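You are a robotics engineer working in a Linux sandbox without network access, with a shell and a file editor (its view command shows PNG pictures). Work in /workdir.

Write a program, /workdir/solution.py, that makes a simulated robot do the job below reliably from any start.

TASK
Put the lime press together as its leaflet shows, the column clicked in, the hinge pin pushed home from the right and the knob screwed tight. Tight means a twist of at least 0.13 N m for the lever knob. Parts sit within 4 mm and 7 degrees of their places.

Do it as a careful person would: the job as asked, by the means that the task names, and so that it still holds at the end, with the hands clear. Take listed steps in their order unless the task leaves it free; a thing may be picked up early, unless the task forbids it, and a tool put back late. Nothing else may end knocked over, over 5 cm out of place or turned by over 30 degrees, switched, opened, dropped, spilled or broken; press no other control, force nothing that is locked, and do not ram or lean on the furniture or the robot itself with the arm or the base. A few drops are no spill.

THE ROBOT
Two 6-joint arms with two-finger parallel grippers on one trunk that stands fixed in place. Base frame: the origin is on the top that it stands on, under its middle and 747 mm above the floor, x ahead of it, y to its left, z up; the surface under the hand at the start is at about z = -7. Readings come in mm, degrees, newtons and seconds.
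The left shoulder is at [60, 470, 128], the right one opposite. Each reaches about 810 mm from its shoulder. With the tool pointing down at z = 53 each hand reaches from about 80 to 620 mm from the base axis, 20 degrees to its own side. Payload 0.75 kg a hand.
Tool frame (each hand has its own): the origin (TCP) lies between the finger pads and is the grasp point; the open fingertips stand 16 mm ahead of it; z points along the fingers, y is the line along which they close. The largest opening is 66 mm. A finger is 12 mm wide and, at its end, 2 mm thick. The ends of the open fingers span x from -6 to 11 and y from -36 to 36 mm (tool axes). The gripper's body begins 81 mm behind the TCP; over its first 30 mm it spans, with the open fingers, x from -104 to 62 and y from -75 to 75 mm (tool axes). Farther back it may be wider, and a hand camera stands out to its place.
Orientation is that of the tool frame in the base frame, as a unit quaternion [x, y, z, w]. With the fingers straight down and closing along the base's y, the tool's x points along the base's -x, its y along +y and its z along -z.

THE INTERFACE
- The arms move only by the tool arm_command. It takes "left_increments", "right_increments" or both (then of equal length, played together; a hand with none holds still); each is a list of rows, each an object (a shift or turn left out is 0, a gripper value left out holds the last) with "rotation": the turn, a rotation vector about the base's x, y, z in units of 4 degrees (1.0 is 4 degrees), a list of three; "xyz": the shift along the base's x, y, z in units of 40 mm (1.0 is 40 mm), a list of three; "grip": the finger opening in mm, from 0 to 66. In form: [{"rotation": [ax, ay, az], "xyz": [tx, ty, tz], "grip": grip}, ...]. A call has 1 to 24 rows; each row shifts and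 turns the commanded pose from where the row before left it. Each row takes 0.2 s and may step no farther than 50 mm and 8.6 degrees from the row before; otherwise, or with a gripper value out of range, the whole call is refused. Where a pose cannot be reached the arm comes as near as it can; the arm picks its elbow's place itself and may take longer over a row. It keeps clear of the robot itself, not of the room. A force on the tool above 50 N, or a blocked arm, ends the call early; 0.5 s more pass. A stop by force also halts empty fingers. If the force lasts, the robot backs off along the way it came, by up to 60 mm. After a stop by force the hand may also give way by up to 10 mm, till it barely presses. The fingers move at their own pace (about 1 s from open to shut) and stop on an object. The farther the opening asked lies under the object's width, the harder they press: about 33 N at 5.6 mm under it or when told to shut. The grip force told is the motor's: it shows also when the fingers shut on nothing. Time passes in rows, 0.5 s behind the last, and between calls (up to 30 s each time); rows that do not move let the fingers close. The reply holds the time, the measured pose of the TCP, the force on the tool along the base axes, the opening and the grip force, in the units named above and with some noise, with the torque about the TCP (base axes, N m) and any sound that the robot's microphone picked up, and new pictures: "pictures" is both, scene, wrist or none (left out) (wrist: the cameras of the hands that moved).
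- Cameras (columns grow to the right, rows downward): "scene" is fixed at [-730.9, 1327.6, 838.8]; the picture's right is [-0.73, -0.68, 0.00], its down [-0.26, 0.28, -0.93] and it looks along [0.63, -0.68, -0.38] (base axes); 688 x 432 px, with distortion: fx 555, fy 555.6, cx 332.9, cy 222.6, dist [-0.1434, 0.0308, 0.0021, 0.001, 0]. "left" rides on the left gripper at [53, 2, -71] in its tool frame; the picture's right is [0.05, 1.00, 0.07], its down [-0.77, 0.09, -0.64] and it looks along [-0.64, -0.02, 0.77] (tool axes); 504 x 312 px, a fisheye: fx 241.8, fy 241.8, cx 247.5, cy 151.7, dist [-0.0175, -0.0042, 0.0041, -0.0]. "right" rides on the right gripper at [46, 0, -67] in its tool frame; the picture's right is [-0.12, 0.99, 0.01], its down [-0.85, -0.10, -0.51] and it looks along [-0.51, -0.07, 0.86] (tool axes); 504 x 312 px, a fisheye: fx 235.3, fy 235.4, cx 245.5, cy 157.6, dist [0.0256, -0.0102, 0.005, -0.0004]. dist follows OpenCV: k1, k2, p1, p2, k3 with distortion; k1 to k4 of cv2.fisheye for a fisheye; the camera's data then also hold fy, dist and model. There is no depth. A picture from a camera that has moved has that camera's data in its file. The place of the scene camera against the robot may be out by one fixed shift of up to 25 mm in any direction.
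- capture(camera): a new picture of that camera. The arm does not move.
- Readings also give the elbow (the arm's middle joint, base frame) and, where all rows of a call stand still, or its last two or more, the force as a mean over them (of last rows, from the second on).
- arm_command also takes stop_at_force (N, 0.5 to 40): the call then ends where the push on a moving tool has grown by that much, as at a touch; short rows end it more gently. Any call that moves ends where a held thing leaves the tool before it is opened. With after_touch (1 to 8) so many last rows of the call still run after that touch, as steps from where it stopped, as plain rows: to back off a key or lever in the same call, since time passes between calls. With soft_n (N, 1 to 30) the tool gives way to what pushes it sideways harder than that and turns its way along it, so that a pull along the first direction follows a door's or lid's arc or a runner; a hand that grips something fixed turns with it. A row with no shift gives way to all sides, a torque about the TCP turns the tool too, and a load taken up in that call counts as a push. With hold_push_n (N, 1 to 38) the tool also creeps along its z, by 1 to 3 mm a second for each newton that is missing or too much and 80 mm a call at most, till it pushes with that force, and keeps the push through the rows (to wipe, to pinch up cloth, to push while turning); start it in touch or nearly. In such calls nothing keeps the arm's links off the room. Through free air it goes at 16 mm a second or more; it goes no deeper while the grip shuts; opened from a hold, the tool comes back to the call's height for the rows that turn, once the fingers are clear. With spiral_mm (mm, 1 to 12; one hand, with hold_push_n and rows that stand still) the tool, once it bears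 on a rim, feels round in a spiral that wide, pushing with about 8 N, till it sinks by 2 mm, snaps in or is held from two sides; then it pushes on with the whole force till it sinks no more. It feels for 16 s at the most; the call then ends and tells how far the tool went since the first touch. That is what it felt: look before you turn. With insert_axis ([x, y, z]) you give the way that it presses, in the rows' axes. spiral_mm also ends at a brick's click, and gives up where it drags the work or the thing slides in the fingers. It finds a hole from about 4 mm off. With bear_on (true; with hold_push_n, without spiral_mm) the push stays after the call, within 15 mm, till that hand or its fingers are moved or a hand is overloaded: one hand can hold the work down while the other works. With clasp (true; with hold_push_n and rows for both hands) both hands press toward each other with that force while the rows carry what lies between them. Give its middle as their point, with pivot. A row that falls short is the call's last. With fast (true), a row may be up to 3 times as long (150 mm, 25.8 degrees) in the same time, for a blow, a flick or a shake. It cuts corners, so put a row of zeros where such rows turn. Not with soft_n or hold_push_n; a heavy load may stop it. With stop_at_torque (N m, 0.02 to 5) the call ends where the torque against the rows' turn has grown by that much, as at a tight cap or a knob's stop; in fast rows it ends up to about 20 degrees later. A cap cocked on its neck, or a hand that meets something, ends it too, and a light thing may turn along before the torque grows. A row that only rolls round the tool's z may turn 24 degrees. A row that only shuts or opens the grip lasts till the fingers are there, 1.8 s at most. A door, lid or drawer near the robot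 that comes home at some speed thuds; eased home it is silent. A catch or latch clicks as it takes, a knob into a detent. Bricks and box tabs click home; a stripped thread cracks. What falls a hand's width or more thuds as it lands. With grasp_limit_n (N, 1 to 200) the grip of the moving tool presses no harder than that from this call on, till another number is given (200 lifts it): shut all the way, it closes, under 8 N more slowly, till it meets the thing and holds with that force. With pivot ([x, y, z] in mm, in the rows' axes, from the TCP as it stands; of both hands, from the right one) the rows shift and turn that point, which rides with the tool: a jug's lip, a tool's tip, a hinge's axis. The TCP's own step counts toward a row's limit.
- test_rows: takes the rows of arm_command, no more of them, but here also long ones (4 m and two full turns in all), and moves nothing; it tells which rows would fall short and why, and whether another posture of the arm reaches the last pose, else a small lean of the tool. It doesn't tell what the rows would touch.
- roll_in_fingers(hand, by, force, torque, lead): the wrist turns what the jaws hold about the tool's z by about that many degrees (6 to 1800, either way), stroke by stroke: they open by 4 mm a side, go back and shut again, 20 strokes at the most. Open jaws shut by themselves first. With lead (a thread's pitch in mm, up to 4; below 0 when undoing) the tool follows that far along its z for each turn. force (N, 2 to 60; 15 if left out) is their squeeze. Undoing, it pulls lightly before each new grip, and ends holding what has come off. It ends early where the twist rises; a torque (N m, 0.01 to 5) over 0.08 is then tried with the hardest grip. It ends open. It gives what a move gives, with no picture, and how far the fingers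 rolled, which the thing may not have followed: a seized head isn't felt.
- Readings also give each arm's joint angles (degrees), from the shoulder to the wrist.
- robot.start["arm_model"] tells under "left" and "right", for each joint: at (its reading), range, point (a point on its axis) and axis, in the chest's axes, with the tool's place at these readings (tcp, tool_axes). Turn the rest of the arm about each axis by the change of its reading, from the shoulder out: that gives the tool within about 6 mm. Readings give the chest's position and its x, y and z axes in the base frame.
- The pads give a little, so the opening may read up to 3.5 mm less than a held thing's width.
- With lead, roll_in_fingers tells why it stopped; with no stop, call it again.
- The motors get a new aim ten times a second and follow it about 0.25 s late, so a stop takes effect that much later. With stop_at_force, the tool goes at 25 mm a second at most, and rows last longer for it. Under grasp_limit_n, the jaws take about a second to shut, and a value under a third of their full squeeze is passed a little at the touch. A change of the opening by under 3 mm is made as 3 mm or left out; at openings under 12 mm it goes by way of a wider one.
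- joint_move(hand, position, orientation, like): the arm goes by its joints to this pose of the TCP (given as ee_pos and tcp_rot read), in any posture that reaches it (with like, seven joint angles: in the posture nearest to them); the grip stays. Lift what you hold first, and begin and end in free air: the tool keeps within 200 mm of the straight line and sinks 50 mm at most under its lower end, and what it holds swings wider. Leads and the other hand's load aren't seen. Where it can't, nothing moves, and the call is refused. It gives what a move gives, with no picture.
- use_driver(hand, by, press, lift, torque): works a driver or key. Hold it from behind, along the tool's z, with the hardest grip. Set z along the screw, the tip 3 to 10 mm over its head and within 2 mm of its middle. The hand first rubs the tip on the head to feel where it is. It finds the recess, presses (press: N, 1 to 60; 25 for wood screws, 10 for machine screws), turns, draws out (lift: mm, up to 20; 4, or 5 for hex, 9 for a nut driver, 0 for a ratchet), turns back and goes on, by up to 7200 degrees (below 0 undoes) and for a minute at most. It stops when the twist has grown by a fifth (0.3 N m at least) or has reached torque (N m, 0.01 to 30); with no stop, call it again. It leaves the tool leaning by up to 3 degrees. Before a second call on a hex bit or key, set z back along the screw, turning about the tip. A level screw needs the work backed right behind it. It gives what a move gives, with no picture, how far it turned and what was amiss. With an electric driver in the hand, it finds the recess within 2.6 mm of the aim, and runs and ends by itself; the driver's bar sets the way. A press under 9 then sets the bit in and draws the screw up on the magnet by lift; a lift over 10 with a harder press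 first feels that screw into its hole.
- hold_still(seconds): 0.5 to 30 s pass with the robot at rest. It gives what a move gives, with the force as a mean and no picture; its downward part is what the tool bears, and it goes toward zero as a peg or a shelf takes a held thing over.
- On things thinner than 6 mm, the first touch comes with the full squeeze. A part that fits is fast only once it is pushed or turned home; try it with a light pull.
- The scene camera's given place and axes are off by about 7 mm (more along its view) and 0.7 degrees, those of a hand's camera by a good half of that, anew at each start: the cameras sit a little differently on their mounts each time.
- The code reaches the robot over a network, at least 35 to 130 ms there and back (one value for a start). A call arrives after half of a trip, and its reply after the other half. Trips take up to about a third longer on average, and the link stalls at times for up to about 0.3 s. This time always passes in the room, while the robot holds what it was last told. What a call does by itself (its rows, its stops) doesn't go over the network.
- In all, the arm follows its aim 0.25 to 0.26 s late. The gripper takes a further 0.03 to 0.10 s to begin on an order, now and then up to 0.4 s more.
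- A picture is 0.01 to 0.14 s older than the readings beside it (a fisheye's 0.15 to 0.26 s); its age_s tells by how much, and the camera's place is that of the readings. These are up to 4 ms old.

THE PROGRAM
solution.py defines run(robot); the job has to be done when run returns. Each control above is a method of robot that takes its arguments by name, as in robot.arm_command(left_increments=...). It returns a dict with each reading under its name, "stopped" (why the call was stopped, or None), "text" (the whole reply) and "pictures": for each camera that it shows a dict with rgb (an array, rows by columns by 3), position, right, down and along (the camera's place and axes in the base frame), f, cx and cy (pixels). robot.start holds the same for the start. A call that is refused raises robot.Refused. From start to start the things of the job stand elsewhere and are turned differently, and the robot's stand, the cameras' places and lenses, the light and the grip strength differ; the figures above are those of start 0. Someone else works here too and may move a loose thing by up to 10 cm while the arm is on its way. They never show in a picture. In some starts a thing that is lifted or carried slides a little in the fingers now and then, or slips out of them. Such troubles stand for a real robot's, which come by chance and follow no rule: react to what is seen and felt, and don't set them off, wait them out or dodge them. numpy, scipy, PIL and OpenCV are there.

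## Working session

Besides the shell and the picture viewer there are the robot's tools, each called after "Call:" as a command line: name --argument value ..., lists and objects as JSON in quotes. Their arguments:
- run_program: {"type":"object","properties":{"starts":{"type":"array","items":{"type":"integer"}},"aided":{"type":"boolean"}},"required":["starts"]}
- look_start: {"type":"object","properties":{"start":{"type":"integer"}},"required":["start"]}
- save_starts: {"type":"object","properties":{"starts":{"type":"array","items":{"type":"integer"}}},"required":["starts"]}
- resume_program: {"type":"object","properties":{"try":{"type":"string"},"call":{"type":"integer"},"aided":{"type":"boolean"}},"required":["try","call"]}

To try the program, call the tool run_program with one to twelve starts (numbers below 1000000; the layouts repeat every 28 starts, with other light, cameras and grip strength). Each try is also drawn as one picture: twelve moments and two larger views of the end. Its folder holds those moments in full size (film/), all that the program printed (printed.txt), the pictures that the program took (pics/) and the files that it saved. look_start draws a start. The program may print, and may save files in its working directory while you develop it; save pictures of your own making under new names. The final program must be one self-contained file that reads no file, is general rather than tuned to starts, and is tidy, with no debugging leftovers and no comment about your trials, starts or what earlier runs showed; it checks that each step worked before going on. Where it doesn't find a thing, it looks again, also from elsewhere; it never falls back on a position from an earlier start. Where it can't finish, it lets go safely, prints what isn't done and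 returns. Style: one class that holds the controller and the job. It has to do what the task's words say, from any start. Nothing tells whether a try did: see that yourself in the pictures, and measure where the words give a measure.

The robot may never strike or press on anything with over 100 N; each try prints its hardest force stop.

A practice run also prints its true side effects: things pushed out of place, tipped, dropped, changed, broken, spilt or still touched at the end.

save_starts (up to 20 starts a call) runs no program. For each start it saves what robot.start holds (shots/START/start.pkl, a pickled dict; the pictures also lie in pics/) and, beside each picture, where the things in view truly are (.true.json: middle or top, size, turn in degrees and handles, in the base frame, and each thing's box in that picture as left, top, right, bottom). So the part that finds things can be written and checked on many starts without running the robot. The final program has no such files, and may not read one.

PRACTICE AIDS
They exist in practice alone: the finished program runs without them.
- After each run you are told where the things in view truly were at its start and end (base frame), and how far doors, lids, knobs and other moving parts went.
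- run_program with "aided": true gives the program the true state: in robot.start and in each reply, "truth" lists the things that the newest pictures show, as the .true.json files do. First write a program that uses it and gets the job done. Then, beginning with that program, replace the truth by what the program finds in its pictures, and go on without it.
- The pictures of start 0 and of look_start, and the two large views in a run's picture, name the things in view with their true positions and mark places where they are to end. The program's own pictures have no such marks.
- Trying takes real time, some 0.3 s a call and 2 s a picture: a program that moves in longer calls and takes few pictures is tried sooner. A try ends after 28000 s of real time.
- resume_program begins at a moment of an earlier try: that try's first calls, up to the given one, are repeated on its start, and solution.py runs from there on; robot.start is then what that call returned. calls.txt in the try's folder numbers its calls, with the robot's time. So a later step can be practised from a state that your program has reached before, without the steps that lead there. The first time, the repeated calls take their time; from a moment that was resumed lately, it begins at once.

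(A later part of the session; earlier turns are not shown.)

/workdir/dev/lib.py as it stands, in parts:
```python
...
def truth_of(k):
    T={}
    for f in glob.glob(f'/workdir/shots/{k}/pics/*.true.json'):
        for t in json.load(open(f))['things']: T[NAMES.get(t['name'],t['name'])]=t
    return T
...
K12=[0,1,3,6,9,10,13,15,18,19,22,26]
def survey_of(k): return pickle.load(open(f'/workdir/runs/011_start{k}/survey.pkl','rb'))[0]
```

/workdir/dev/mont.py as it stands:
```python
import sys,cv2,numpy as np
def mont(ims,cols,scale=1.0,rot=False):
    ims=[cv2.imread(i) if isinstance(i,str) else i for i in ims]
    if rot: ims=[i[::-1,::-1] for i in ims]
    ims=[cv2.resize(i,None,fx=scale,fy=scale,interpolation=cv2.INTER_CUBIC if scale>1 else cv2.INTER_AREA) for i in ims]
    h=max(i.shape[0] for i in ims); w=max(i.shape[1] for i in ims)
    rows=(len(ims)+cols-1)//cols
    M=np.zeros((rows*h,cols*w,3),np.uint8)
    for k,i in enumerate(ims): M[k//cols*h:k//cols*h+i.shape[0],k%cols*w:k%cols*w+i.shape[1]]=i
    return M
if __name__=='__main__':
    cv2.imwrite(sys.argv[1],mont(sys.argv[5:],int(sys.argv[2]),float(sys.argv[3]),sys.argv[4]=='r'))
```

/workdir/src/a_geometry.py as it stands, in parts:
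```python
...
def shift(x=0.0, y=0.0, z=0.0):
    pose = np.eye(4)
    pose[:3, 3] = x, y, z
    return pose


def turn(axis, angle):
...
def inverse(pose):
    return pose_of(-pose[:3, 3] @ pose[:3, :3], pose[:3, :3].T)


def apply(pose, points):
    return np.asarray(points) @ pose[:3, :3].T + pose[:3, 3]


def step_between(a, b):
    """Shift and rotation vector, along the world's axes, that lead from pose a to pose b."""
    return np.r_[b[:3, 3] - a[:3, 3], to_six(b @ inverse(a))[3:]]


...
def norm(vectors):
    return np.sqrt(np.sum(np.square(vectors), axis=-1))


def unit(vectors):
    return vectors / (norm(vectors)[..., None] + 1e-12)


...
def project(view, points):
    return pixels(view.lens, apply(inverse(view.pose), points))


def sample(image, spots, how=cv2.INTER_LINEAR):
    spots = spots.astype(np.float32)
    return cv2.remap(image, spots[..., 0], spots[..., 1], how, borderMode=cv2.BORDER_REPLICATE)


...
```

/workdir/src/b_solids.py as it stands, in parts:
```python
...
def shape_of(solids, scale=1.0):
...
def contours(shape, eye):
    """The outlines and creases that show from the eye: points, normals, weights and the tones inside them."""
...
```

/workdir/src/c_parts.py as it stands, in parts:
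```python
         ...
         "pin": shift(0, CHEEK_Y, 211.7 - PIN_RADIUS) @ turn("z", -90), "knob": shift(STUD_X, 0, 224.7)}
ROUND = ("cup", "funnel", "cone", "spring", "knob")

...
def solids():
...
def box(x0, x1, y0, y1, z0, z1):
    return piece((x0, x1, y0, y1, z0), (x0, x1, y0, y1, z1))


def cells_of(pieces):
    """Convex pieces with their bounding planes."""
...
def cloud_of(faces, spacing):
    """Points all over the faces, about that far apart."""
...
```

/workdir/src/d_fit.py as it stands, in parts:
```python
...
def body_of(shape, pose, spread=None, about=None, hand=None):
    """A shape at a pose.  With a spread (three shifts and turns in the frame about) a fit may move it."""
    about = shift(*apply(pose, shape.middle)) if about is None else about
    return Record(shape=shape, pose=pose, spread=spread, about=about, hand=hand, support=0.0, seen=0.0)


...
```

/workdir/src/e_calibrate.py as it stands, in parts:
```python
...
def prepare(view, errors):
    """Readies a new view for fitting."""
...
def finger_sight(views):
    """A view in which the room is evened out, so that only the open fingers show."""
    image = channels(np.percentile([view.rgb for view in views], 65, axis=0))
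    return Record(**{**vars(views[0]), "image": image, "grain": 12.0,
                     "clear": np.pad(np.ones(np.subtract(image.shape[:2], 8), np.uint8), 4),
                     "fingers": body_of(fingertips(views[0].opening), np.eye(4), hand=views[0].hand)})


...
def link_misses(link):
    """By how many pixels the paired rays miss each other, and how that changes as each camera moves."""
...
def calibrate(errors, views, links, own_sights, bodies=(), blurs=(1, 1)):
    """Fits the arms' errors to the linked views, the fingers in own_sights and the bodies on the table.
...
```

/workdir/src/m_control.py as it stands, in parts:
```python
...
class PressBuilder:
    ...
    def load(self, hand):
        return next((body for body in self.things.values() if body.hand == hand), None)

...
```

View /tmp/a.png

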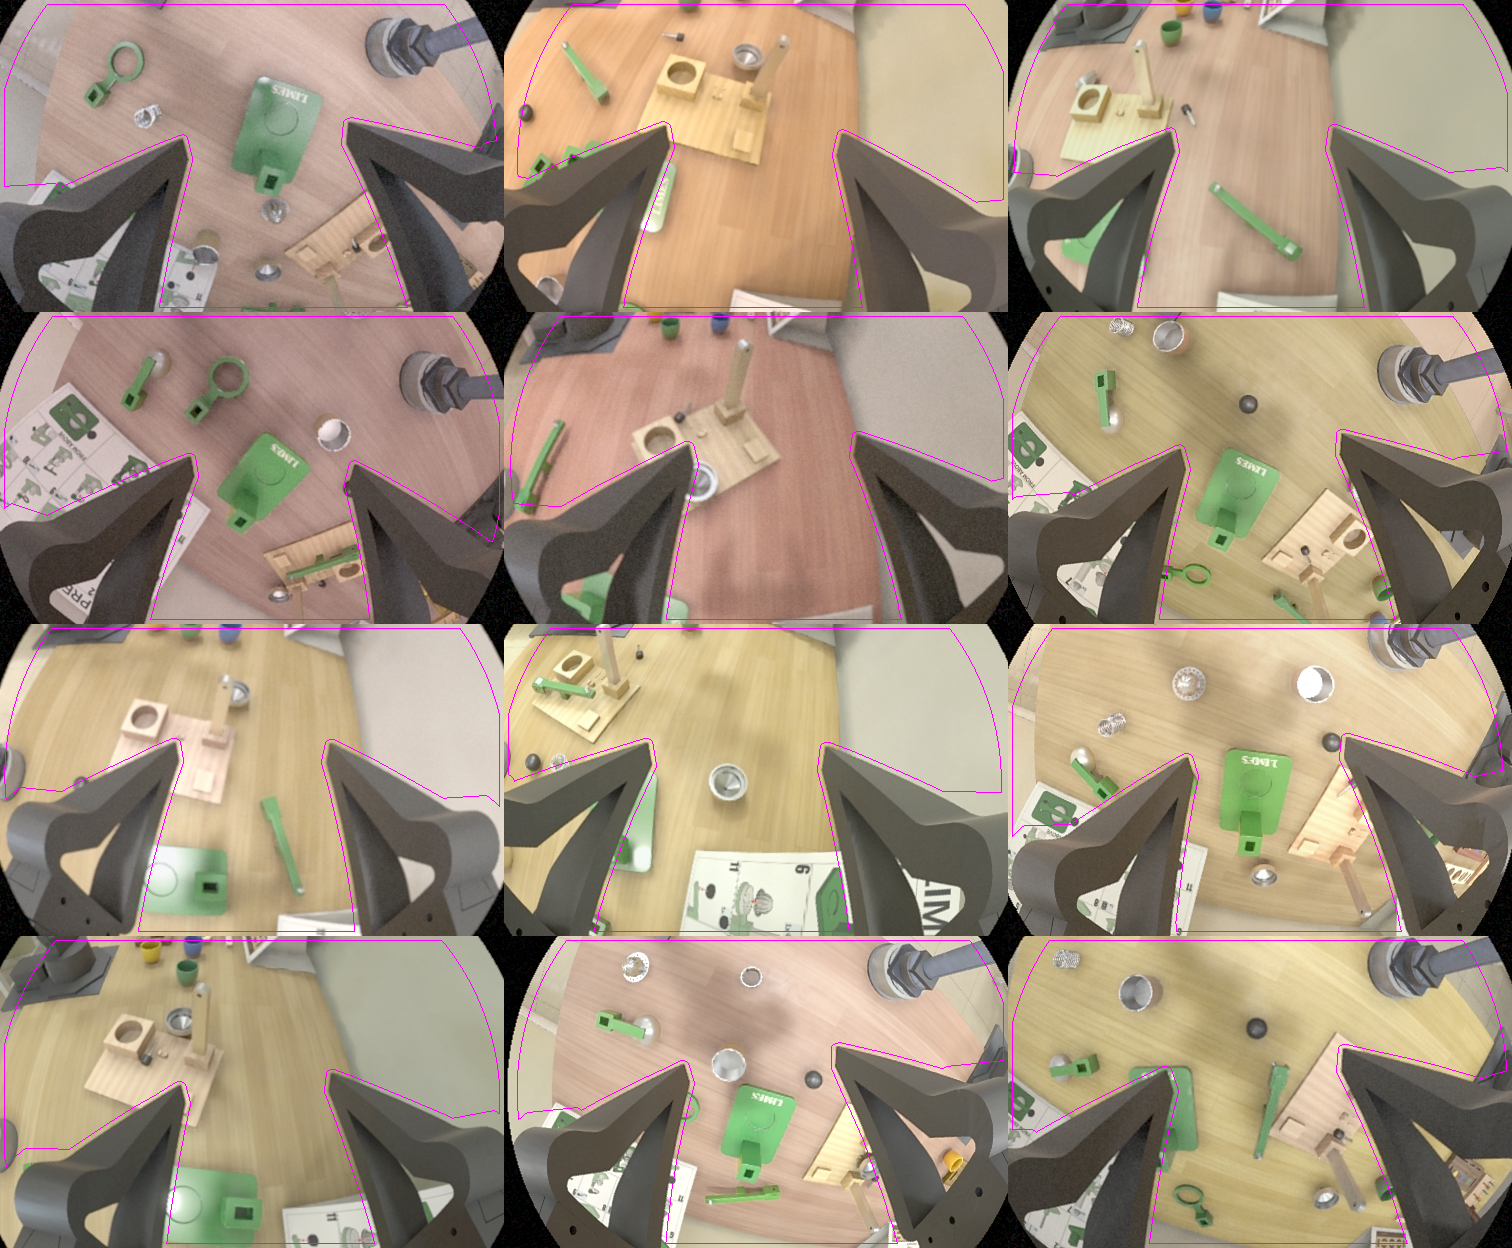

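```bash
cd /workdir && cat > src/f_search.py <<'E'


# ---------------------------------------------------------------- searching the table

# Here places and turns on the table are complex numbers.
CHART_STEP = 2.0


def flat(vectors):
    return vectors[..., 0] + 1j * vectors[..., 1]


def lattice(low, high, step):
    return np.arange(low.real, high.real, step) + 1j * np.arange(low.imag, high.imag, step)[:, None]


def at_height(places, z):
    return np.stack(np.broadcast_arrays(places.real, places.imag, z), axis=-1)


def tone_share(views, points, tone):
    """In what share of the views each point shows green, or black."""
    hits, count = np.zeros(len(points)), np.full(len(points), 0.3)
    for view in views:
        if tone == GREEN:
            mask = (view.image[..., 3] > 7) & (view.image[..., 1] > 1.08 * view.image[..., 2])
        else:
            red = view.image[..., 0]
            mask = (red < 0.6 * cv2.blur(red, (61, 61))) & (view.image[..., 3] < 12)
        spots = np.clip(project(view, points).round().astype(int), 0, np.subtract(mask.shape[::-1], 1))
        shown = view.clear[spots[:, 1], spots[:, 0]]
        hits += shown * cv2.dilate(mask.astype(np.uint8), np.ones((5, 5)))[spots[:, 1], spots[:, 0]]
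        count += shown
    return hits / count


def chart_of(view, places, z, tone, blur):
    """The view's edges as they fall on a level plane: their doubled direction, the tone's slope, and the mask."""
    spots = cv2.resize(project(view, at_height(cv2.resize(places.view(float).reshape(*places.shape, 2), None, fx=0.25,
                                                          fy=0.25) @ (1, 1j), z)), places.shape[::-1])
    image, clear = sample(view.image, spots), sample(view.clear, spots, cv2.INTER_NEAREST)
    dx, dy = (cv2.Sobel(image, -1, k, 1 - k, scale=1 / 8) for k in (1, 0))
    xx, yy, xy = (np.einsum("ijk,ijk->ij", a, b) for a, b in ((dx, dx), (dy, dy), (dx, dy)))
    gain, tone = clear / (xx + yy + np.float32(view.grain ** 2)), unit(np.array(tone)).astype(np.float32)
    field = np.dstack([(xx - yy) * gain, 2 * xy * gain, dx @ tone * np.sqrt(gain), dy @ tone * np.sqrt(gain)])
    return cv2.GaussianBlur(field, (0, 0), blur / CHART_STEP), clear


def templates_of(shape, rest, tone, count):
    """Edge points of the resting shape from 24 sides and 4 heights, and what a chart should hold at them."""
    points, wanted = [], []
    for side, rise in np.ndindex(24, 4):
        eye = apply(turn("z", 15 * side) @ turn("y", -35 - 15 * rise), (max(350, 2 * shape.radius), 0, 0))
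        local, normal, weight, tones, _ = contours(shape, apply(inverse(rest), eye))
        chosen = np.searchsorted(np.cumsum(weight), weight.sum() * (np.arange(count) + 0.5) / count)
        way = np.exp(-1j * np.angle(flat(normal[chosen] @ rest[:3, :3].T)))
        points.append(apply(rest, local[chosen]))
        wanted.append(np.c_[way ** 2, -way * (tones[chosen] @ unit(np.array(tone)))])
    return np.array(points, np.float32), np.array(wanted, np.complex64)


def search(views, shape, rest, tone, places, levels, yaws, step, count=40):
    """The poses in which the resting shape best matches the views, with their scores.

    Each of the places, which lie a step apart, is tried at its level and with each of the yaws.
    """
    points, wanted = templates_of(shape, rest, tone, count)
    offsets, heights, floor = flat(points), points[..., 2], levels.min()
    turns = np.tile(np.exp(1j * np.radians(yaws)), len(places)).astype(np.complex64)
    places, levels = np.repeat(places, len(yaws)).astype(np.complex64), np.repeat(levels, len(yaws)).astype(np.float32)
    border = (np.abs(offsets).max() + min(1.5 * heights.max(), 300) + 10) * (1 + 1j)
    corner = complex(places.real.min(), places.imag.min()) - border
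    area = lattice(corner, complex(places.real.max(), places.imag.max()) + border, CHART_STEP)
    total, shown = np.zeros(len(places)), np.full(len(places), 0.1 * len(views))
    for view in views:
        field, clear = chart_of(view, area, floor, tone, 0.4 * step)
        foot, height = complex(flat(view.pose[:3, 3])), float(view.pose[2, 3])
        reach = cv2.dilate(clear, np.ones((int(shape.radius / CHART_STEP),) * 2))
        cell = (places - corner) / CHART_STEP
        rise = np.degrees(np.arctan2(height - levels, np.abs(foot - places)))
        near = np.flatnonzero((reach[cell.imag.astype(int), cell.real.astype(int)] > 0) & (rise > 25))
        for some in np.array_split(near, 1 + len(near) // 4000) if len(near) else ():
            side = np.round(np.angle((foot - places[some]) / turns[some], deg=True) / 15).astype(int) % 24
            kind = 4 * side + np.clip(np.round((rise[some] - 35) / 15), 0, 3).astype(int)
            stretch = float(height - floor) / np.maximum(height - levels[some, None] - heights[kind], 20)
            spots = (places[some, None] - foot + turns[some, None] * offsets[kind]) * stretch + complex(foot - corner)
            spots = (spots / CHART_STEP).view(np.float32).reshape(len(some), count, 2)
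            match = np.einsum("ijk,ijk->ki", cv2.remap(field, spots, None, cv2.INTER_LINEAR).view(np.complex64),
                              wanted[kind])
            weight = np.sin(np.radians(rise[some])) ** 2 / count
            total[some] += weight * (match[0] / turns[some] ** 2 + match[1] / turns[some]).real
            shown[some] += weight * cv2.remap(clear, spots, None, cv2.INTER_NEAREST).sum(axis=1)
    score, found = total / shown, []
    while len(found) < 4 and score.max() > 0.6 * (found[0][0] if found else 0):
        best = score.argmax()
        pose = shift(*at_height(places[best], levels[best])) @ turn("z", np.angle(turns[best], deg=True)) @ rest
        found.append((score[best], pose))
        score[(np.abs(places - places[best]) < 25) & ((turns / turns[best]).real > 0)] = 0
    return found
E
python3 - <<'E'
p='/workdir/src/c_parts.py';s=open(p).read()
s+='''

@functools.lru_cache(maxsize=32)
def part_shape(name, scale):
    shape = shape_of(solids()[name], scale)
    bounds = [scale * np.c_[solid.faces.min(axis=(0, 1)), solid.faces.max(axis=(0, 1))] for solid in solids()[name]]
    shape.cells, shape.core = cells_of([box(*bound.ravel()) for bound in bounds]), bounds[0].mean(axis=1)
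    shape.cloud = cloud_of(shape.faces, 14 if name == "leaflet" else 5.5)
    return shape
'''
s=s.replace('''ROUND = (''','''TONES = {"base": GREEN, "holder": GREEN, "head": GREEN, "lever": GREEN, "pin": BLACK, "knob": BLACK}
ROUND = (''')
open(p,'w').write(s)
E
cd dev && cat >> lib.py <<'E'
def true_pose(n,t,s):
    z=t['foot_top_z'][0];P=shift(*t['centre'][:2],z)
    if n=='pin': return P@turn('z',t['yaw']+180)@shift(-9.15*s)
    if n=='leaflet': return P@turn('z',t['yaw']+90)@shift(-t['size'][1]/2)
    return P@turn('z',t['yaw']-90)@shift(-s*dict(base=50,holder=45.6,head=42.5,lever=72.8).get(n,0))
def cal_of(k,f='cal12.pkl'):
    V=survey_of(k);e,z,L=pickle.load(open('/workdir/dev/'+f,'rb'))[k][:3]
    sights=[finger_sight([v for v in V if v.hand==h]) for h in HANDS]
    for v in V: prepare(v,e)
    return V,e,sights,[Record(a=V[i],b=V[j],one=a,two=b) for i,j,a,b in L]
E
cat > t5.py <<'E'
from lib import *
out=pickle.load(open('cal12.pkl','rb'))
for k in K12:
    V,e,sights,links=cal_of(k);T=truth_of(k);st=T['base']['size'][1]/160;t=time.time();z=-4;s=1.;B=[];names=[]
    for group in(['base'],['holder','head','lever']):
      for n in group:
        sh=part_shape(n,s);step=8 if n=='base' else 4;P=lattice(-30-600j,720+420j,step).ravel();P=P[tone_share(V,at_height(P,z+sh.core[2]),GREEN)>.55]
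        for b in B: L=apply(inverse(b.pose),at_height(P,0));P=P[~((L>b.shape.low-5)&(L<b.shape.high+5))[:,:2].all(1)]
        F=search(V,sh,shift(*-sh.core[:2]),GREEN,P,np.full(len(P),z),np.arange(0,360,4.),step)
        B.append(body_of(sh,F[0][1]));names.append(n);print(n,len(P),np.round([f[0] for f in F],2),end=' ')
      e,dz,ds=calibrate(e,V,links,sights,B,blurs=(5,2.5,1.2) if len(B)==1 else (2,1,.7));z+=dz;s*=ds
      for b,n in zip(B,names): b.shape=part_shape(n,s)
    print('\n',k,'z',round(z-T['base']['foot_top_z'][0],1),'s',round(s,3),round(st,3),*[step_between(true_pose(n,T[n],st),b.pose)[[0,1,5]].round(1) for n,b in zip(names,B)],'t',round(time.time()-t,1))
    out[k]=(e,z,out[k][2],s)
pickle.dump(out,open('cal12b.pkl','wb'))
E
python3 t5.py
```

```text
base 817 [0.56 0.4 ] holder 1958 [0.67 0.48 0.47] head 1631 [0.49 0.33 0.33] lever 1442 [0.5  0.39] 
 0 z -1.0 s 1.044 1.044 [3.7 2.9 0.6] [ 4.7  1.9 -0.1] [4.2 2.8 0. ] [0.7 1.9 0.1] t 12.4
base 554 [0.67 0.44] holder 1218 [0.79] head 952 [0.56 0.41 0.35] lever 892 [0.66 0.54 0.46] 
 1 z -0.7 s 0.964 0.963 [ 5.2 -1.7  0.2] [ 4.1 -2.  -0.5] [ 5.2 -0.2 -0.3] [ 5.2 -0.6  0.2] t 8.2
base 704 [0.63 0.41] holder 1691 [0.75] head 1375 [0.56 0.4  0.37] lever 1237 [0.7  0.6  0.51 0.48] 
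 3 z 1.0 s 1.004 1.006 [2.7 3.4 0.2] [3.2 3.5 0.4] [5.2 4.4 0.3] [3.2 5.6 0.7] t 8.5
base 526 [0.72 0.54] holder 966 [0.72] head 769 [0.55 0.36] lever 825 [0.46 0.38 0.29] 
 6 z 1.5 s 0.998 1.0 [-1.1  1.9  0. ] [0.4 0.6 0.2] [1.7 1.1 0.3] [-0.9  3.9  1. ] t 6.4
base 657 [0.59 0.39] holder 1419 [0.79] head 1088 [0.51 0.4  0.31] lever 981 [0.65 0.56 0.56 0.48] 
 9 z -1.0 s 1.037 1.044 [ 7.9  1.1 -0.2] [6.8 2.2 0.4] [ 7.4  1.9 -0.3] [ 7.9  0.9 -0.3] t 7.6
base 646 [0.4  0.32] holder 1498 [0.76] head 1165 [0.51 0.39 0.33 0.33] lever 1008 [0.63 0.56 0.46 0.44] 
 10 z -2.6 s 0.925 0.925 [-6.4  1.6 -0.1] [-7.8  1.6 -0.4] [-6.7  1.   0.5] [-8.  -0.3 -0. ] t 7.1
base 733 [0.52 0.39] holder 1745 [0.7  0.46 0.45] head 1363 [0.57 0.36 0.35] lever 1173 [0.6  0.5  0.47 0.4 ] 
 13 z -1.4 s 0.967 0.969 [ 0.8  1.4 -0.3] [-0.1  2.4  0.5] [0.7 2.1 0.1] [ 0.7  1.8 -0.4] t 8.1
base 557 [0.49 0.4  0.3 ] holder 1223 [0.71 0.48] head 980 [0.5  0.31] lever 923 [0.36 0.31 0.28 0.27] 
 15 z 0.1 s 0.94 0.938 [-5.  -2.3 -0.6] [-5.9 -1.  -0.1] [-6.7 -0.7 -0.1] [-4.3 -1.7  0. ] t 7.0
base 786 [0.58 0.43] holder 1974 [0.67 0.49] head 1612 [0.56 0.37 0.35] lever 1317 [0.53 0.49 0.41 0.37] 
 18 z -1.1 s 1.045 1.044 [-1.4  5.1  0.8] [0.3 4.9 0.4] [1.  4.8 0.6] [-6.   4.6  1.1] t 8.7
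base 853 [0.54 0.4 ] holder 2093 [0.76 0.53 0.48] head 1654 [0.61] lever 1466 [0.61 0.54 0.51 0.45] 
 19 z 0.7 s 1.074 1.075 [3.3 5.5 0.9] [5.9 6.3 1.1] [7.3 5.3 0.3] [3.5 1.7 0.2] t 9.6
base 717 [0.67 0.49] holder 1601 [0.69 0.5 ] head 1225 [0.53 0.37 0.34] lever 1039 [0.58 0.51 0.44 0.43] 
 22 z 1.5 s 1.019 1.019 [1.1 4.8 0.3] [2.9 6.4 0.9] [5.6 4.5 0.6] [-5.3  3.1  4.7] t 7.9
base 716 [0.61 0.45] holder 1582 [0.66 0.48 0.47] head 1237 [0.62] lever 1121 [0.61 0.48 0.39 0.38] 
 26 z -0.1 s 1.025 1.025 [ 5.5  0.7 -0.2] [4.4 1.5 0.4] [5.5 1.2 0.5] [5.5 1.1 0. ] t 8.5
```

```bash
cd /workdir/dev && cat > t6.py <<'E'
from lib import *
out=pickle.load(open('cal12b.pkl','rb'))
for k in K12:
    V,e,sights,links=cal_of(k,'cal12b.pkl');T=truth_of(k);z,s=out[k][1],out[k][3];R=[]
    for n in('base','holder','lever'):
        p=true_pose(n,T[n],s);p[2,3]+=z-T['base']['foot_top_z'][0];b=body_of(part_shape(n,s),p,np.array([8,8,3,1,1,4]));fit(V,[b],blurs=(4,2,1));P=[]
        for h in HANDS:
            c=body_of(b.shape,b.pose,np.array([3,3,3,1,1,2]));fit([v for v in V if v.hand==h],[c],blurs=(1.5,1),wobble=(.1,.02));P.append(c.change)
        R.append((P[0]-P[1])[[0,1,2,5]].round(1))
    m=[np.median(np.abs(np.concatenate([link_misses(l)[0] for l in links if (l.a.hand==l.b.hand)==same]))).round(2) for same in(1,0)]
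    print(k,*R,*m,e[:6].round(1),e[12:18].round(1))
E
python3 t6.py
```

```text
0 [-0.1 -0.3  0.   0.1] [ 0.6 -0.7 -1.1 -0.2] [-0.6 -1.5  0.6  0.9] 0.27 0.18 [ 1.  -0.4  0.4 -2.2 -0.7  3. ] [-0.1  0.2 -0.2  1.  -1.3 -2.3]
1 [-0.1  0.3  0.2 -0.1] [ 0.1 -0.1 -0.3 -0.2] [-0.6 -0.3  0.1  0.1] 0.22 0.2 [-0.5 -0.2  0.5  0.8 -2.6  2.7] [ 0.1 -0.2  0.4 -1.  -1.6 -2. ]
3 [-0.1  0.7  0.8 -0.1] [ 0.2 -0.5 -0.4  0.3] [-0.5 -0.1  0.5 -0.3] 0.18 0.22 [ 0.2 -0.2 -0.   1.3  1.   1. ] [ 0.2 -0.4 -0.1  1.1 -1.3 -2.2]
6 [ 0.1  1.   0.7 -0.3] [-0.3  0.6  0.7  0. ] [ 2.   1.1 -0.4  0.4] 0.19 0.25 [-0.7  0.1 -0.3  2.9  1.3  2.2] [ 0.9  0.1 -0.5 -1.5  0.2 -4.3]
9 [ 0.1 -0.5 -0.3  0.3] [ 0.1 -0.3 -0.2  0.3] [-0.6 -1.1 -0.3  0.2] 0.22 0.22 [ 1.  -0.2  0.1 -2.8 -1.8 -0.1] [-0.6 -0.1  0.3  1.7 -2.5 -3.4]
10 [ 0.2 -0.6 -0.3 -0. ] [ 0.3 -0.3  0.   0.6] [ 0.4 -0.3 -1.5 -0.1] 0.25 0.22 [ 0.4  0.1  0.3 -1.1  1.7  0.4] [-0.4  0.   0.5  1.5  1.4 -4.8]
13 [-0.4  0.5  0.5  0.1] [-0.  -0.1  0.   0.2] [-1.  -0.2  1.6  0.6] 0.27 0.23 [-0.1  0.1  0.1  0.8  0.  -0.7] [-0.7  0.2 -0.2  2.4 -0.1 -2.7]
15 [ 0.1 -0.5 -1.1  0.2] [ 0.  -1.  -1.6 -0. ] [-0.7 -1.6 -1.   0.6] 0.24 0.24 [ 0.5 -0.1 -0.2 -2.3  1.2 -4.7] [-0.1 -0.2  0.3 -0.5  1.9 -2.9]
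18 [ 0.5 -0.1 -0.2  0.1] [ 0.1 -0.5 -0.3 -0.1] [-0.5 -0.9  0.8 -0.8] 0.24 0.31 [ 0.5  0.   0.3  0.5  1.5 -3.1] [ 0.3 -0.2  0.1  0.8 -0.7  2.3]
19 [-0.2  0.3  0.3  0.1] [ 0.3 -1.  -0.9  0. ] [-0.6 -1.  -1.8 -0.5] 0.23 0.22 [ 0.7 -0.  -0.2  0.1  1.3  2.1] [ 0.5 -0.1 -0.1  0.7 -2.2  1.9]
22 [-0.1  0.2  0.4  0.3] [ 0.2 -0.2 -0.3  0. ] [ 0.3 -0.3 -0.7  0.3] 0.22 0.17 [-0.2 -0.3  0.6  2.5  0.9 -3.8] [ 0.6  0.3 -0.9  0.2 -0.5 -0.7]
26 [ 0.5 -0.3 -0.8 -0.4] [ 0.5 -0.2 -1.2  0.4] [-0.1 -0.8 -0.4  0.1] 0.27 0.24 [-0.4  0.   0.3  1.4 -2.2  0.2] [ 0.2  0.2 -0.3 -0.2 -1.3 -3. ]
```

```bash
cd /workdir/dev && cat > t6.py <<'E'
from lib import *
out=pickle.load(open('cal12b.pkl','rb'));Z={}
for k in K12:
    V,e,sights,links=cal_of(k,'cal12b.pkl');T=truth_of(k);z,s=out[k][1],out[k][3];B={};T['leaflet']=T.get('lime press leaflet')
    for n in('base','holder','head','lever'):
        p=true_pose(n,T[n],s);p[2,3]+=z-T['base']['foot_top_z'][0];B[n]=body_of(part_shape(n,s),p,np.array([8,8,3,1,1,4]));fit(V,[B[n]],blurs=(4,2))
    off=step_between(true_pose('base',T['base'],s),B['base'].pose)[:3]
    for n in('column','rack','leaflet','knob','pin','cup','cone','spring','funnel'):
        t=time.time();sh=part_shape(n,1 if n=='leaflet' else s);tone=TONES.get(n,BRIGHT);step=4;rest=shift(*-sh.core[:2]);yaws=np.array([0.]) if n in ROUND else np.arange(0,360,10.)
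        P=lattice(-30-600j,720+420j,step).ravel()
        if n=='column': yaws=np.arange(0,180,45.);rest=shift(z=10*s);step=5;P=lattice(-30-600j,720+420j,step).ravel()
        if n=='rack': P=flat(B['column'].pose[:3,3])+lattice(-4-4j,5+5j,4).ravel();rest=shift(*-s*COLUMN_IN_RACK[:2,3]);yaws=np.arange(0,360,1.5)
        if n=='leaflet': step=14;P=lattice(380-520j,660-140j,step).ravel();yaws=np.arange(-21,22,3.);rest=np.eye(4)
        if n in TONES: P=P[tone_share(V,at_height(P,z+5+sh.core[2]),tone)>.4]
        for m,b in B.items():
            if m!='rack' and n not in('rack','leaflet'): L=apply(inverse(b.pose),at_height(P,0));P=P[~((L>b.shape.low-3)&(L<b.shape.high+3))[:,:2].all(1)]
        lv=np.full(len(P),z)
        if 'rack' in B and n!='leaflet': b=B['rack'];L=apply(inverse(b.pose),at_height(P,0));lv+=10*s*((L>b.shape.low)&(L<b.shape.high))[:,:2].all(1)
        if n=='funnel': p=apply(B['rack'].pose,s*FUNNEL_IN_RACK[:3,3]);P=np.r_[P,flat(p)];lv=np.r_[lv,p[2]]
        F=search(V,sh,rest,tone,P,lv,yaws,step);t1=time.time();C=[]
        for sc,p in F[:3]:
            b=body_of(sh,p,np.array([5,5,1.5,1,1,.01 if n in ROUND else 6]));fit(V,[b],list(B.values()),blurs=(6,3,1.5) if n=='leaflet' else (2,1));b.score=sc;C.append(b)
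        b=max(C,key=lambda b:b.support+b.score);B[n]=b
        err=step_between(true_pose(n,T[n],s),b.pose)-np.r_[off,0,0,0] if T.get(n) else np.zeros(6)
        Z.setdefault(n,[]).append(f"{k}:"+','.join(f'{c.score*100:.0f}/{c.support*100:.0f}' for c in C[:2])+f" e{norm(err[:3]):.0f}"+('' if n in ROUND else f' y{err[5]:.0f}')+(f' t{t1-t:.1f}+{time.time()-t1:.1f}' if k==0 else ''))
for n in Z: print(n,' | '.join(Z[n]))
E
time python3 t6.py
```

```text
column 0:23/58,21/38 e3 y2 t2.6+0.4 | 1:34/58,24/26 e0 y-1 | 3:34/57,22/31 e3 y1 | 6:24/29,21/56 e3 y-1 | 9:28/61,25/45 e1 y1 | 10:31/55,26/33 e2 y-0 | 13:29/54,22/25 e2 y-179 | 15:26/49,25/24 e2 y109 | 18:26/59,23/28 e3 y179 | 19:28/45,22/26 e2 y114 | 22:30/61,24/26 e4 y0 | 26:46/64 e2 y0
rack 0:46/69 e0 y0 t0.3+0.3 | 1:45/67 e1 y-0 | 3:46/68 e0 y0 | 6:48/70 e3 y0 | 9:43/68 e0 y0 | 10:49/69 e2 y0 | 13:49/69 e0 y0 | 15:45/69 e2 y-0 | 18:52/69 e3 y1 | 19:46/67 e0 y0 | 22:50/68 e4 y1 | 26:44/70 e0 y0
leaflet 0:36/65,31/64 e0 y0 t1.0+1.0 | 1:59/68,41/58 e5 y1 | 3:52/68,51/70 e13 y1 | 6:50/81,34/60 e7 y-0 | 9:51/79,40/79 e0 y0 | 10:45/71,41/72 e4 y-0 | 13:54/73,46/73 e0 y0 | 15:53/67,46/68 e6 y-1 | 18:43/73,37/64 e6 y-0 | 19:52/74,51/74 e0 y0 | 22:48/64,36/63 e13 y4 | 26:34/70,30/65 e0 y0
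knob 0:142/83 e2 t0.4+0.1 | 1:124/83 e2 | 3:145/84 e1 | 6:145/84 e1 | 9:144/82 e1 | 10:135/82 e1 | 13:142/84 e1 | 15:135/84 e2 | 18:146/84 e3 | 19:143/84 e3 | 22:139/84 e2 | 26:141/84 e0
pin 0:52/62,46/41 e3 y3 t1.0+0.2 | 1:64/67,47/44 e1 y0 | 3:72/68,51/41 e3 y1 | 6:53/57,46/46 e2 y4 | 9:54/63,39/42 e2 y-0 | 10:76/66,59/45 e1 y-1 | 13:69/68,56/41 e3 y-1 | 15:63/71 e2 y0 | 18:69/67,54/40 e2 y2 | 19:68/65,47/45 e3 y1 | 22:66/63,50/46 e5 y1 | 26:68/66,52/50 e1 y1
cup 0:50/62,34/31 e1 t0.8+0.3 | 1:57/63,41/53 e2 | 3:55/51,52/53 e682 | 6:55/62,54/56 e2 | 9:57/58,38/34 e2 | 10:52/63,51/39 e3 | 13:54/47,49/53 e3 | 15:56/62,39/38 e2 | 18:55/64,54/50 e4 | 19:55/61,51/40 e5 | 22:51/60,36/31 e3 | 26:59/43,54/65 e2
cone 0:49/43,34/32 e0 t0.7+0.4 | 1:75/58 e3 | 3:63/54,45/39 e3 | 6:46/52,43/30 e3 | 9:77/56 e2 | 10:50/32,49/40 e357 | 13:75/59,49/32 e3 | 15:74/55,44/33 e2 | 18:73/61,51/46 e3 | 19:63/55,42/26 e5 | 22:72/61,43/38 e6 | 26:55/34,55/59 e2
spring 0:66/53 e1 t0.7+0.1 | 1:72/57 e2 | 3:59/49,43/28 e2 | 6:46/49,30/22 e3 | 9:54/41 e2 | 10:57/59 e1 | 13:71/49 e2 | 15:70/60 e1 | 18:57/52,35/25 e3 | 19:62/53,39/35 e4 | 22:61/54,43/32 e4 | 26:64/49 e1
funnel 0:48/27,47/48 e2 t0.8+0.4 | 1:53/33,51/54 e1 | 3:50/29 e67 | 6:49/29,38/52 e3 | 9:55/51,52/28 e1 | 10:62/56,55/27 e3 | 13:57/31,42/47 e1 | 15:56/55,46/31 e1 | 18:55/57,51/26 e2 | 19:55/52,52/26 e4 | 22:55/51,53/26 e4 | 26:58/50,48/30 e1
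real	2m8.726s
user	3m15.993s
sys	0m5.403s
```

```bash
cd /workdir && ls -la . src dev runs && wc -l src/*.py
```

```text
.:
total 40
drwxr-xr-x  8 agent agent 4096 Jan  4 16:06 .
drwxr-xr-x 22 root  root  4096 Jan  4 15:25 ..
drwxr-xr-x  3 agent agent 4096 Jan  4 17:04 dev
drwxr-xr-x  2 agent agent 4096 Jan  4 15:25 pics
drwxr-xr-x 23 agent agent 4096 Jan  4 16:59 runs
drwxr-xr-x 34 agent agent 4096 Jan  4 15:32 shots
-rw-r--r--  1 agent agent  409 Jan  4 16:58 solution.py
drwxr-xr-x  2 agent agent 4096 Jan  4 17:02 src
drwxr-xr-x  3 agent agent 4096 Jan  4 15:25 start0

dev:
total 109984
drwxr-xr-x 3 agent agent      4096 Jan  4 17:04 .
drwxr-xr-x 8 agent agent      4096 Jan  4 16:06 ..
drwxr-xr-x 2 agent agent      4096 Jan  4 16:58 __pycache__
-rw-r--r-- 1 agent agent    108088 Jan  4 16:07 cal11.pkl
-rw-r--r-- 1 agent agent   1148979 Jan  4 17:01 cal12.pkl
-rw-r--r-- 1 agent agent   1149253 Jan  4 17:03 cal12b.pkl
-rw-r--r-- 1 agent agent      1177 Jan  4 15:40 cam.py
-rw-r--r-- 1 agent agent      2263 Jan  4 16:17 dims.py
-rw-r--r-- 1 agent agent       980 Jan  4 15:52 hyst.py
-rw-r--r-- 1 agent agent       413 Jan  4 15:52 hyst2.py
-rw-r--r-- 1 agent agent      1726 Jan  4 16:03 kfit.py
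-rw-r--r-- 1 agent agent      2560 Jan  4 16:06 kfit2.py
-rw-r--r-- 1 agent agent      5116 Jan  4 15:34 kin.py
-rw-r--r-- 1 agent agent       712 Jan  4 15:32 lay.py
-rw-r--r-- 1 agent agent      4448 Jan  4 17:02 lib.py
-rw-r--r-- 1 agent agent      1185 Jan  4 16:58 mock.py
-rw-r--r-- 1 agent agent       675 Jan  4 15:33 mont.py
-rw-r--r-- 1 agent agent      3778 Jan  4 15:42 sfm.py
-rw-r--r-- 1 agent agent      2568 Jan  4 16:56 survey_pick.py
-rw-r--r-- 1 agent agent      3452 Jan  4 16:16 t1.py
-rw-r--r-- 1 agent agent      1205 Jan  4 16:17 t2.py
-rw-r--r-- 1 agent agent      2230 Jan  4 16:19 t3.py
-rw-r--r-- 1 agent agent      2623 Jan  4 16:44 t4.py
-rw-r--r-- 1 agent agent      1158 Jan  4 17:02 t5.py
-rw-r--r-- 1 agent agent      2408 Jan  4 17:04 t6.py
-rw-r--r-- 1 agent agent 110106104 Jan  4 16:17 v26.pkl

runs:
total 92
drwxr-xr-x 23 agent agent 4096 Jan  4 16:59 .
drwxr-xr-x  8 agent agent 4096 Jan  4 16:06 ..
drwxr-xr-x  3 agent agent 4096 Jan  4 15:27 002_start1
drwxr-xr-x  4 agent agent 4096 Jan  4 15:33 004_start0
drwxr-xr-x  4 agent agent 4096 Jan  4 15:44 005_start11
drwxr-xr-x  4 agent agent 4096 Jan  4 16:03 006_start11
drwxr-xr-x  4 agent agent 4096 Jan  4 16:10 007_start26
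drwxr-xr-x  4 agent agent 4096 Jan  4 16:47 008_start11
drwxr-xr-x  4 agent agent 4096 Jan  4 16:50 009_start11
drwxr-xr-x  4 agent agent 4096 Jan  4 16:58 010_start22
drwxr-xr-x  4 agent agent 4096 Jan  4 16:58 010_start3
drwxr-xr-x  4 agent agent 4096 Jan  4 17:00 011_start0
drwxr-xr-x  4 agent agent 4096 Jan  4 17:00 011_start1
drwxr-xr-x  4 agent agent 4096 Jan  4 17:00 011_start10
drwxr-xr-x  4 agent agent 4096 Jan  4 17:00 011_start13
drwxr-xr-x  4 agent agent 4096 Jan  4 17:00 011_start15
drwxr-xr-x  4 agent agent 4096 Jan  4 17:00 011_start18
drwxr-xr-x  4 agent agent 4096 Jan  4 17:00 011_start19
drwxr-xr-x  4 agent agent 4096 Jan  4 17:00 011_start22
drwxr-xr-x  4 agent agent 4096 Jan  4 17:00 011_start26
drwxr-xr-x  4 agent agent 4096 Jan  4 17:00 011_start3
drwxr-xr-x  4 agent agent 4096 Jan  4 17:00 011_start6
drwxr-xr-x  4 agent agent 4096 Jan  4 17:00 011_start9

src:
total 76
drwxr-xr-x 2 agent agent 4096 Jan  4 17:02 .
drwxr-xr-x 8 agent agent 4096 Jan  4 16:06 ..
-rw-r--r-- 1 agent agent 6706 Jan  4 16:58 a_geometry.py
-rw-r--r-- 1 agent agent 7173 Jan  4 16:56 b_solids.py
-rw-r--r-- 1 agent agent 8263 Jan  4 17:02 c_parts.py
-rw-r--r-- 1 agent agent 6445 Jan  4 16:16 d_fit.py
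-rw-r--r-- 1 agent agent 7591 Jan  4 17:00 e_calibrate.py
-rw-r--r-- 1 agent agent 5805 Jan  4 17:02 f_search.py
-rw-r--r-- 1 agent agent 5252 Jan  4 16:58 g_paths.py
-rw-r--r-- 1 agent agent 6958 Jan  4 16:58 m_control.py
  198 src/a_geometry.py
  136 src/b_solids.py
  138 src/c_parts.py
  118 src/d_fit.py
  147 src/e_calibrate.py
   99 src/f_search.py
  114 src/g_paths.py
  132 src/m_control.py
 1082 total
```

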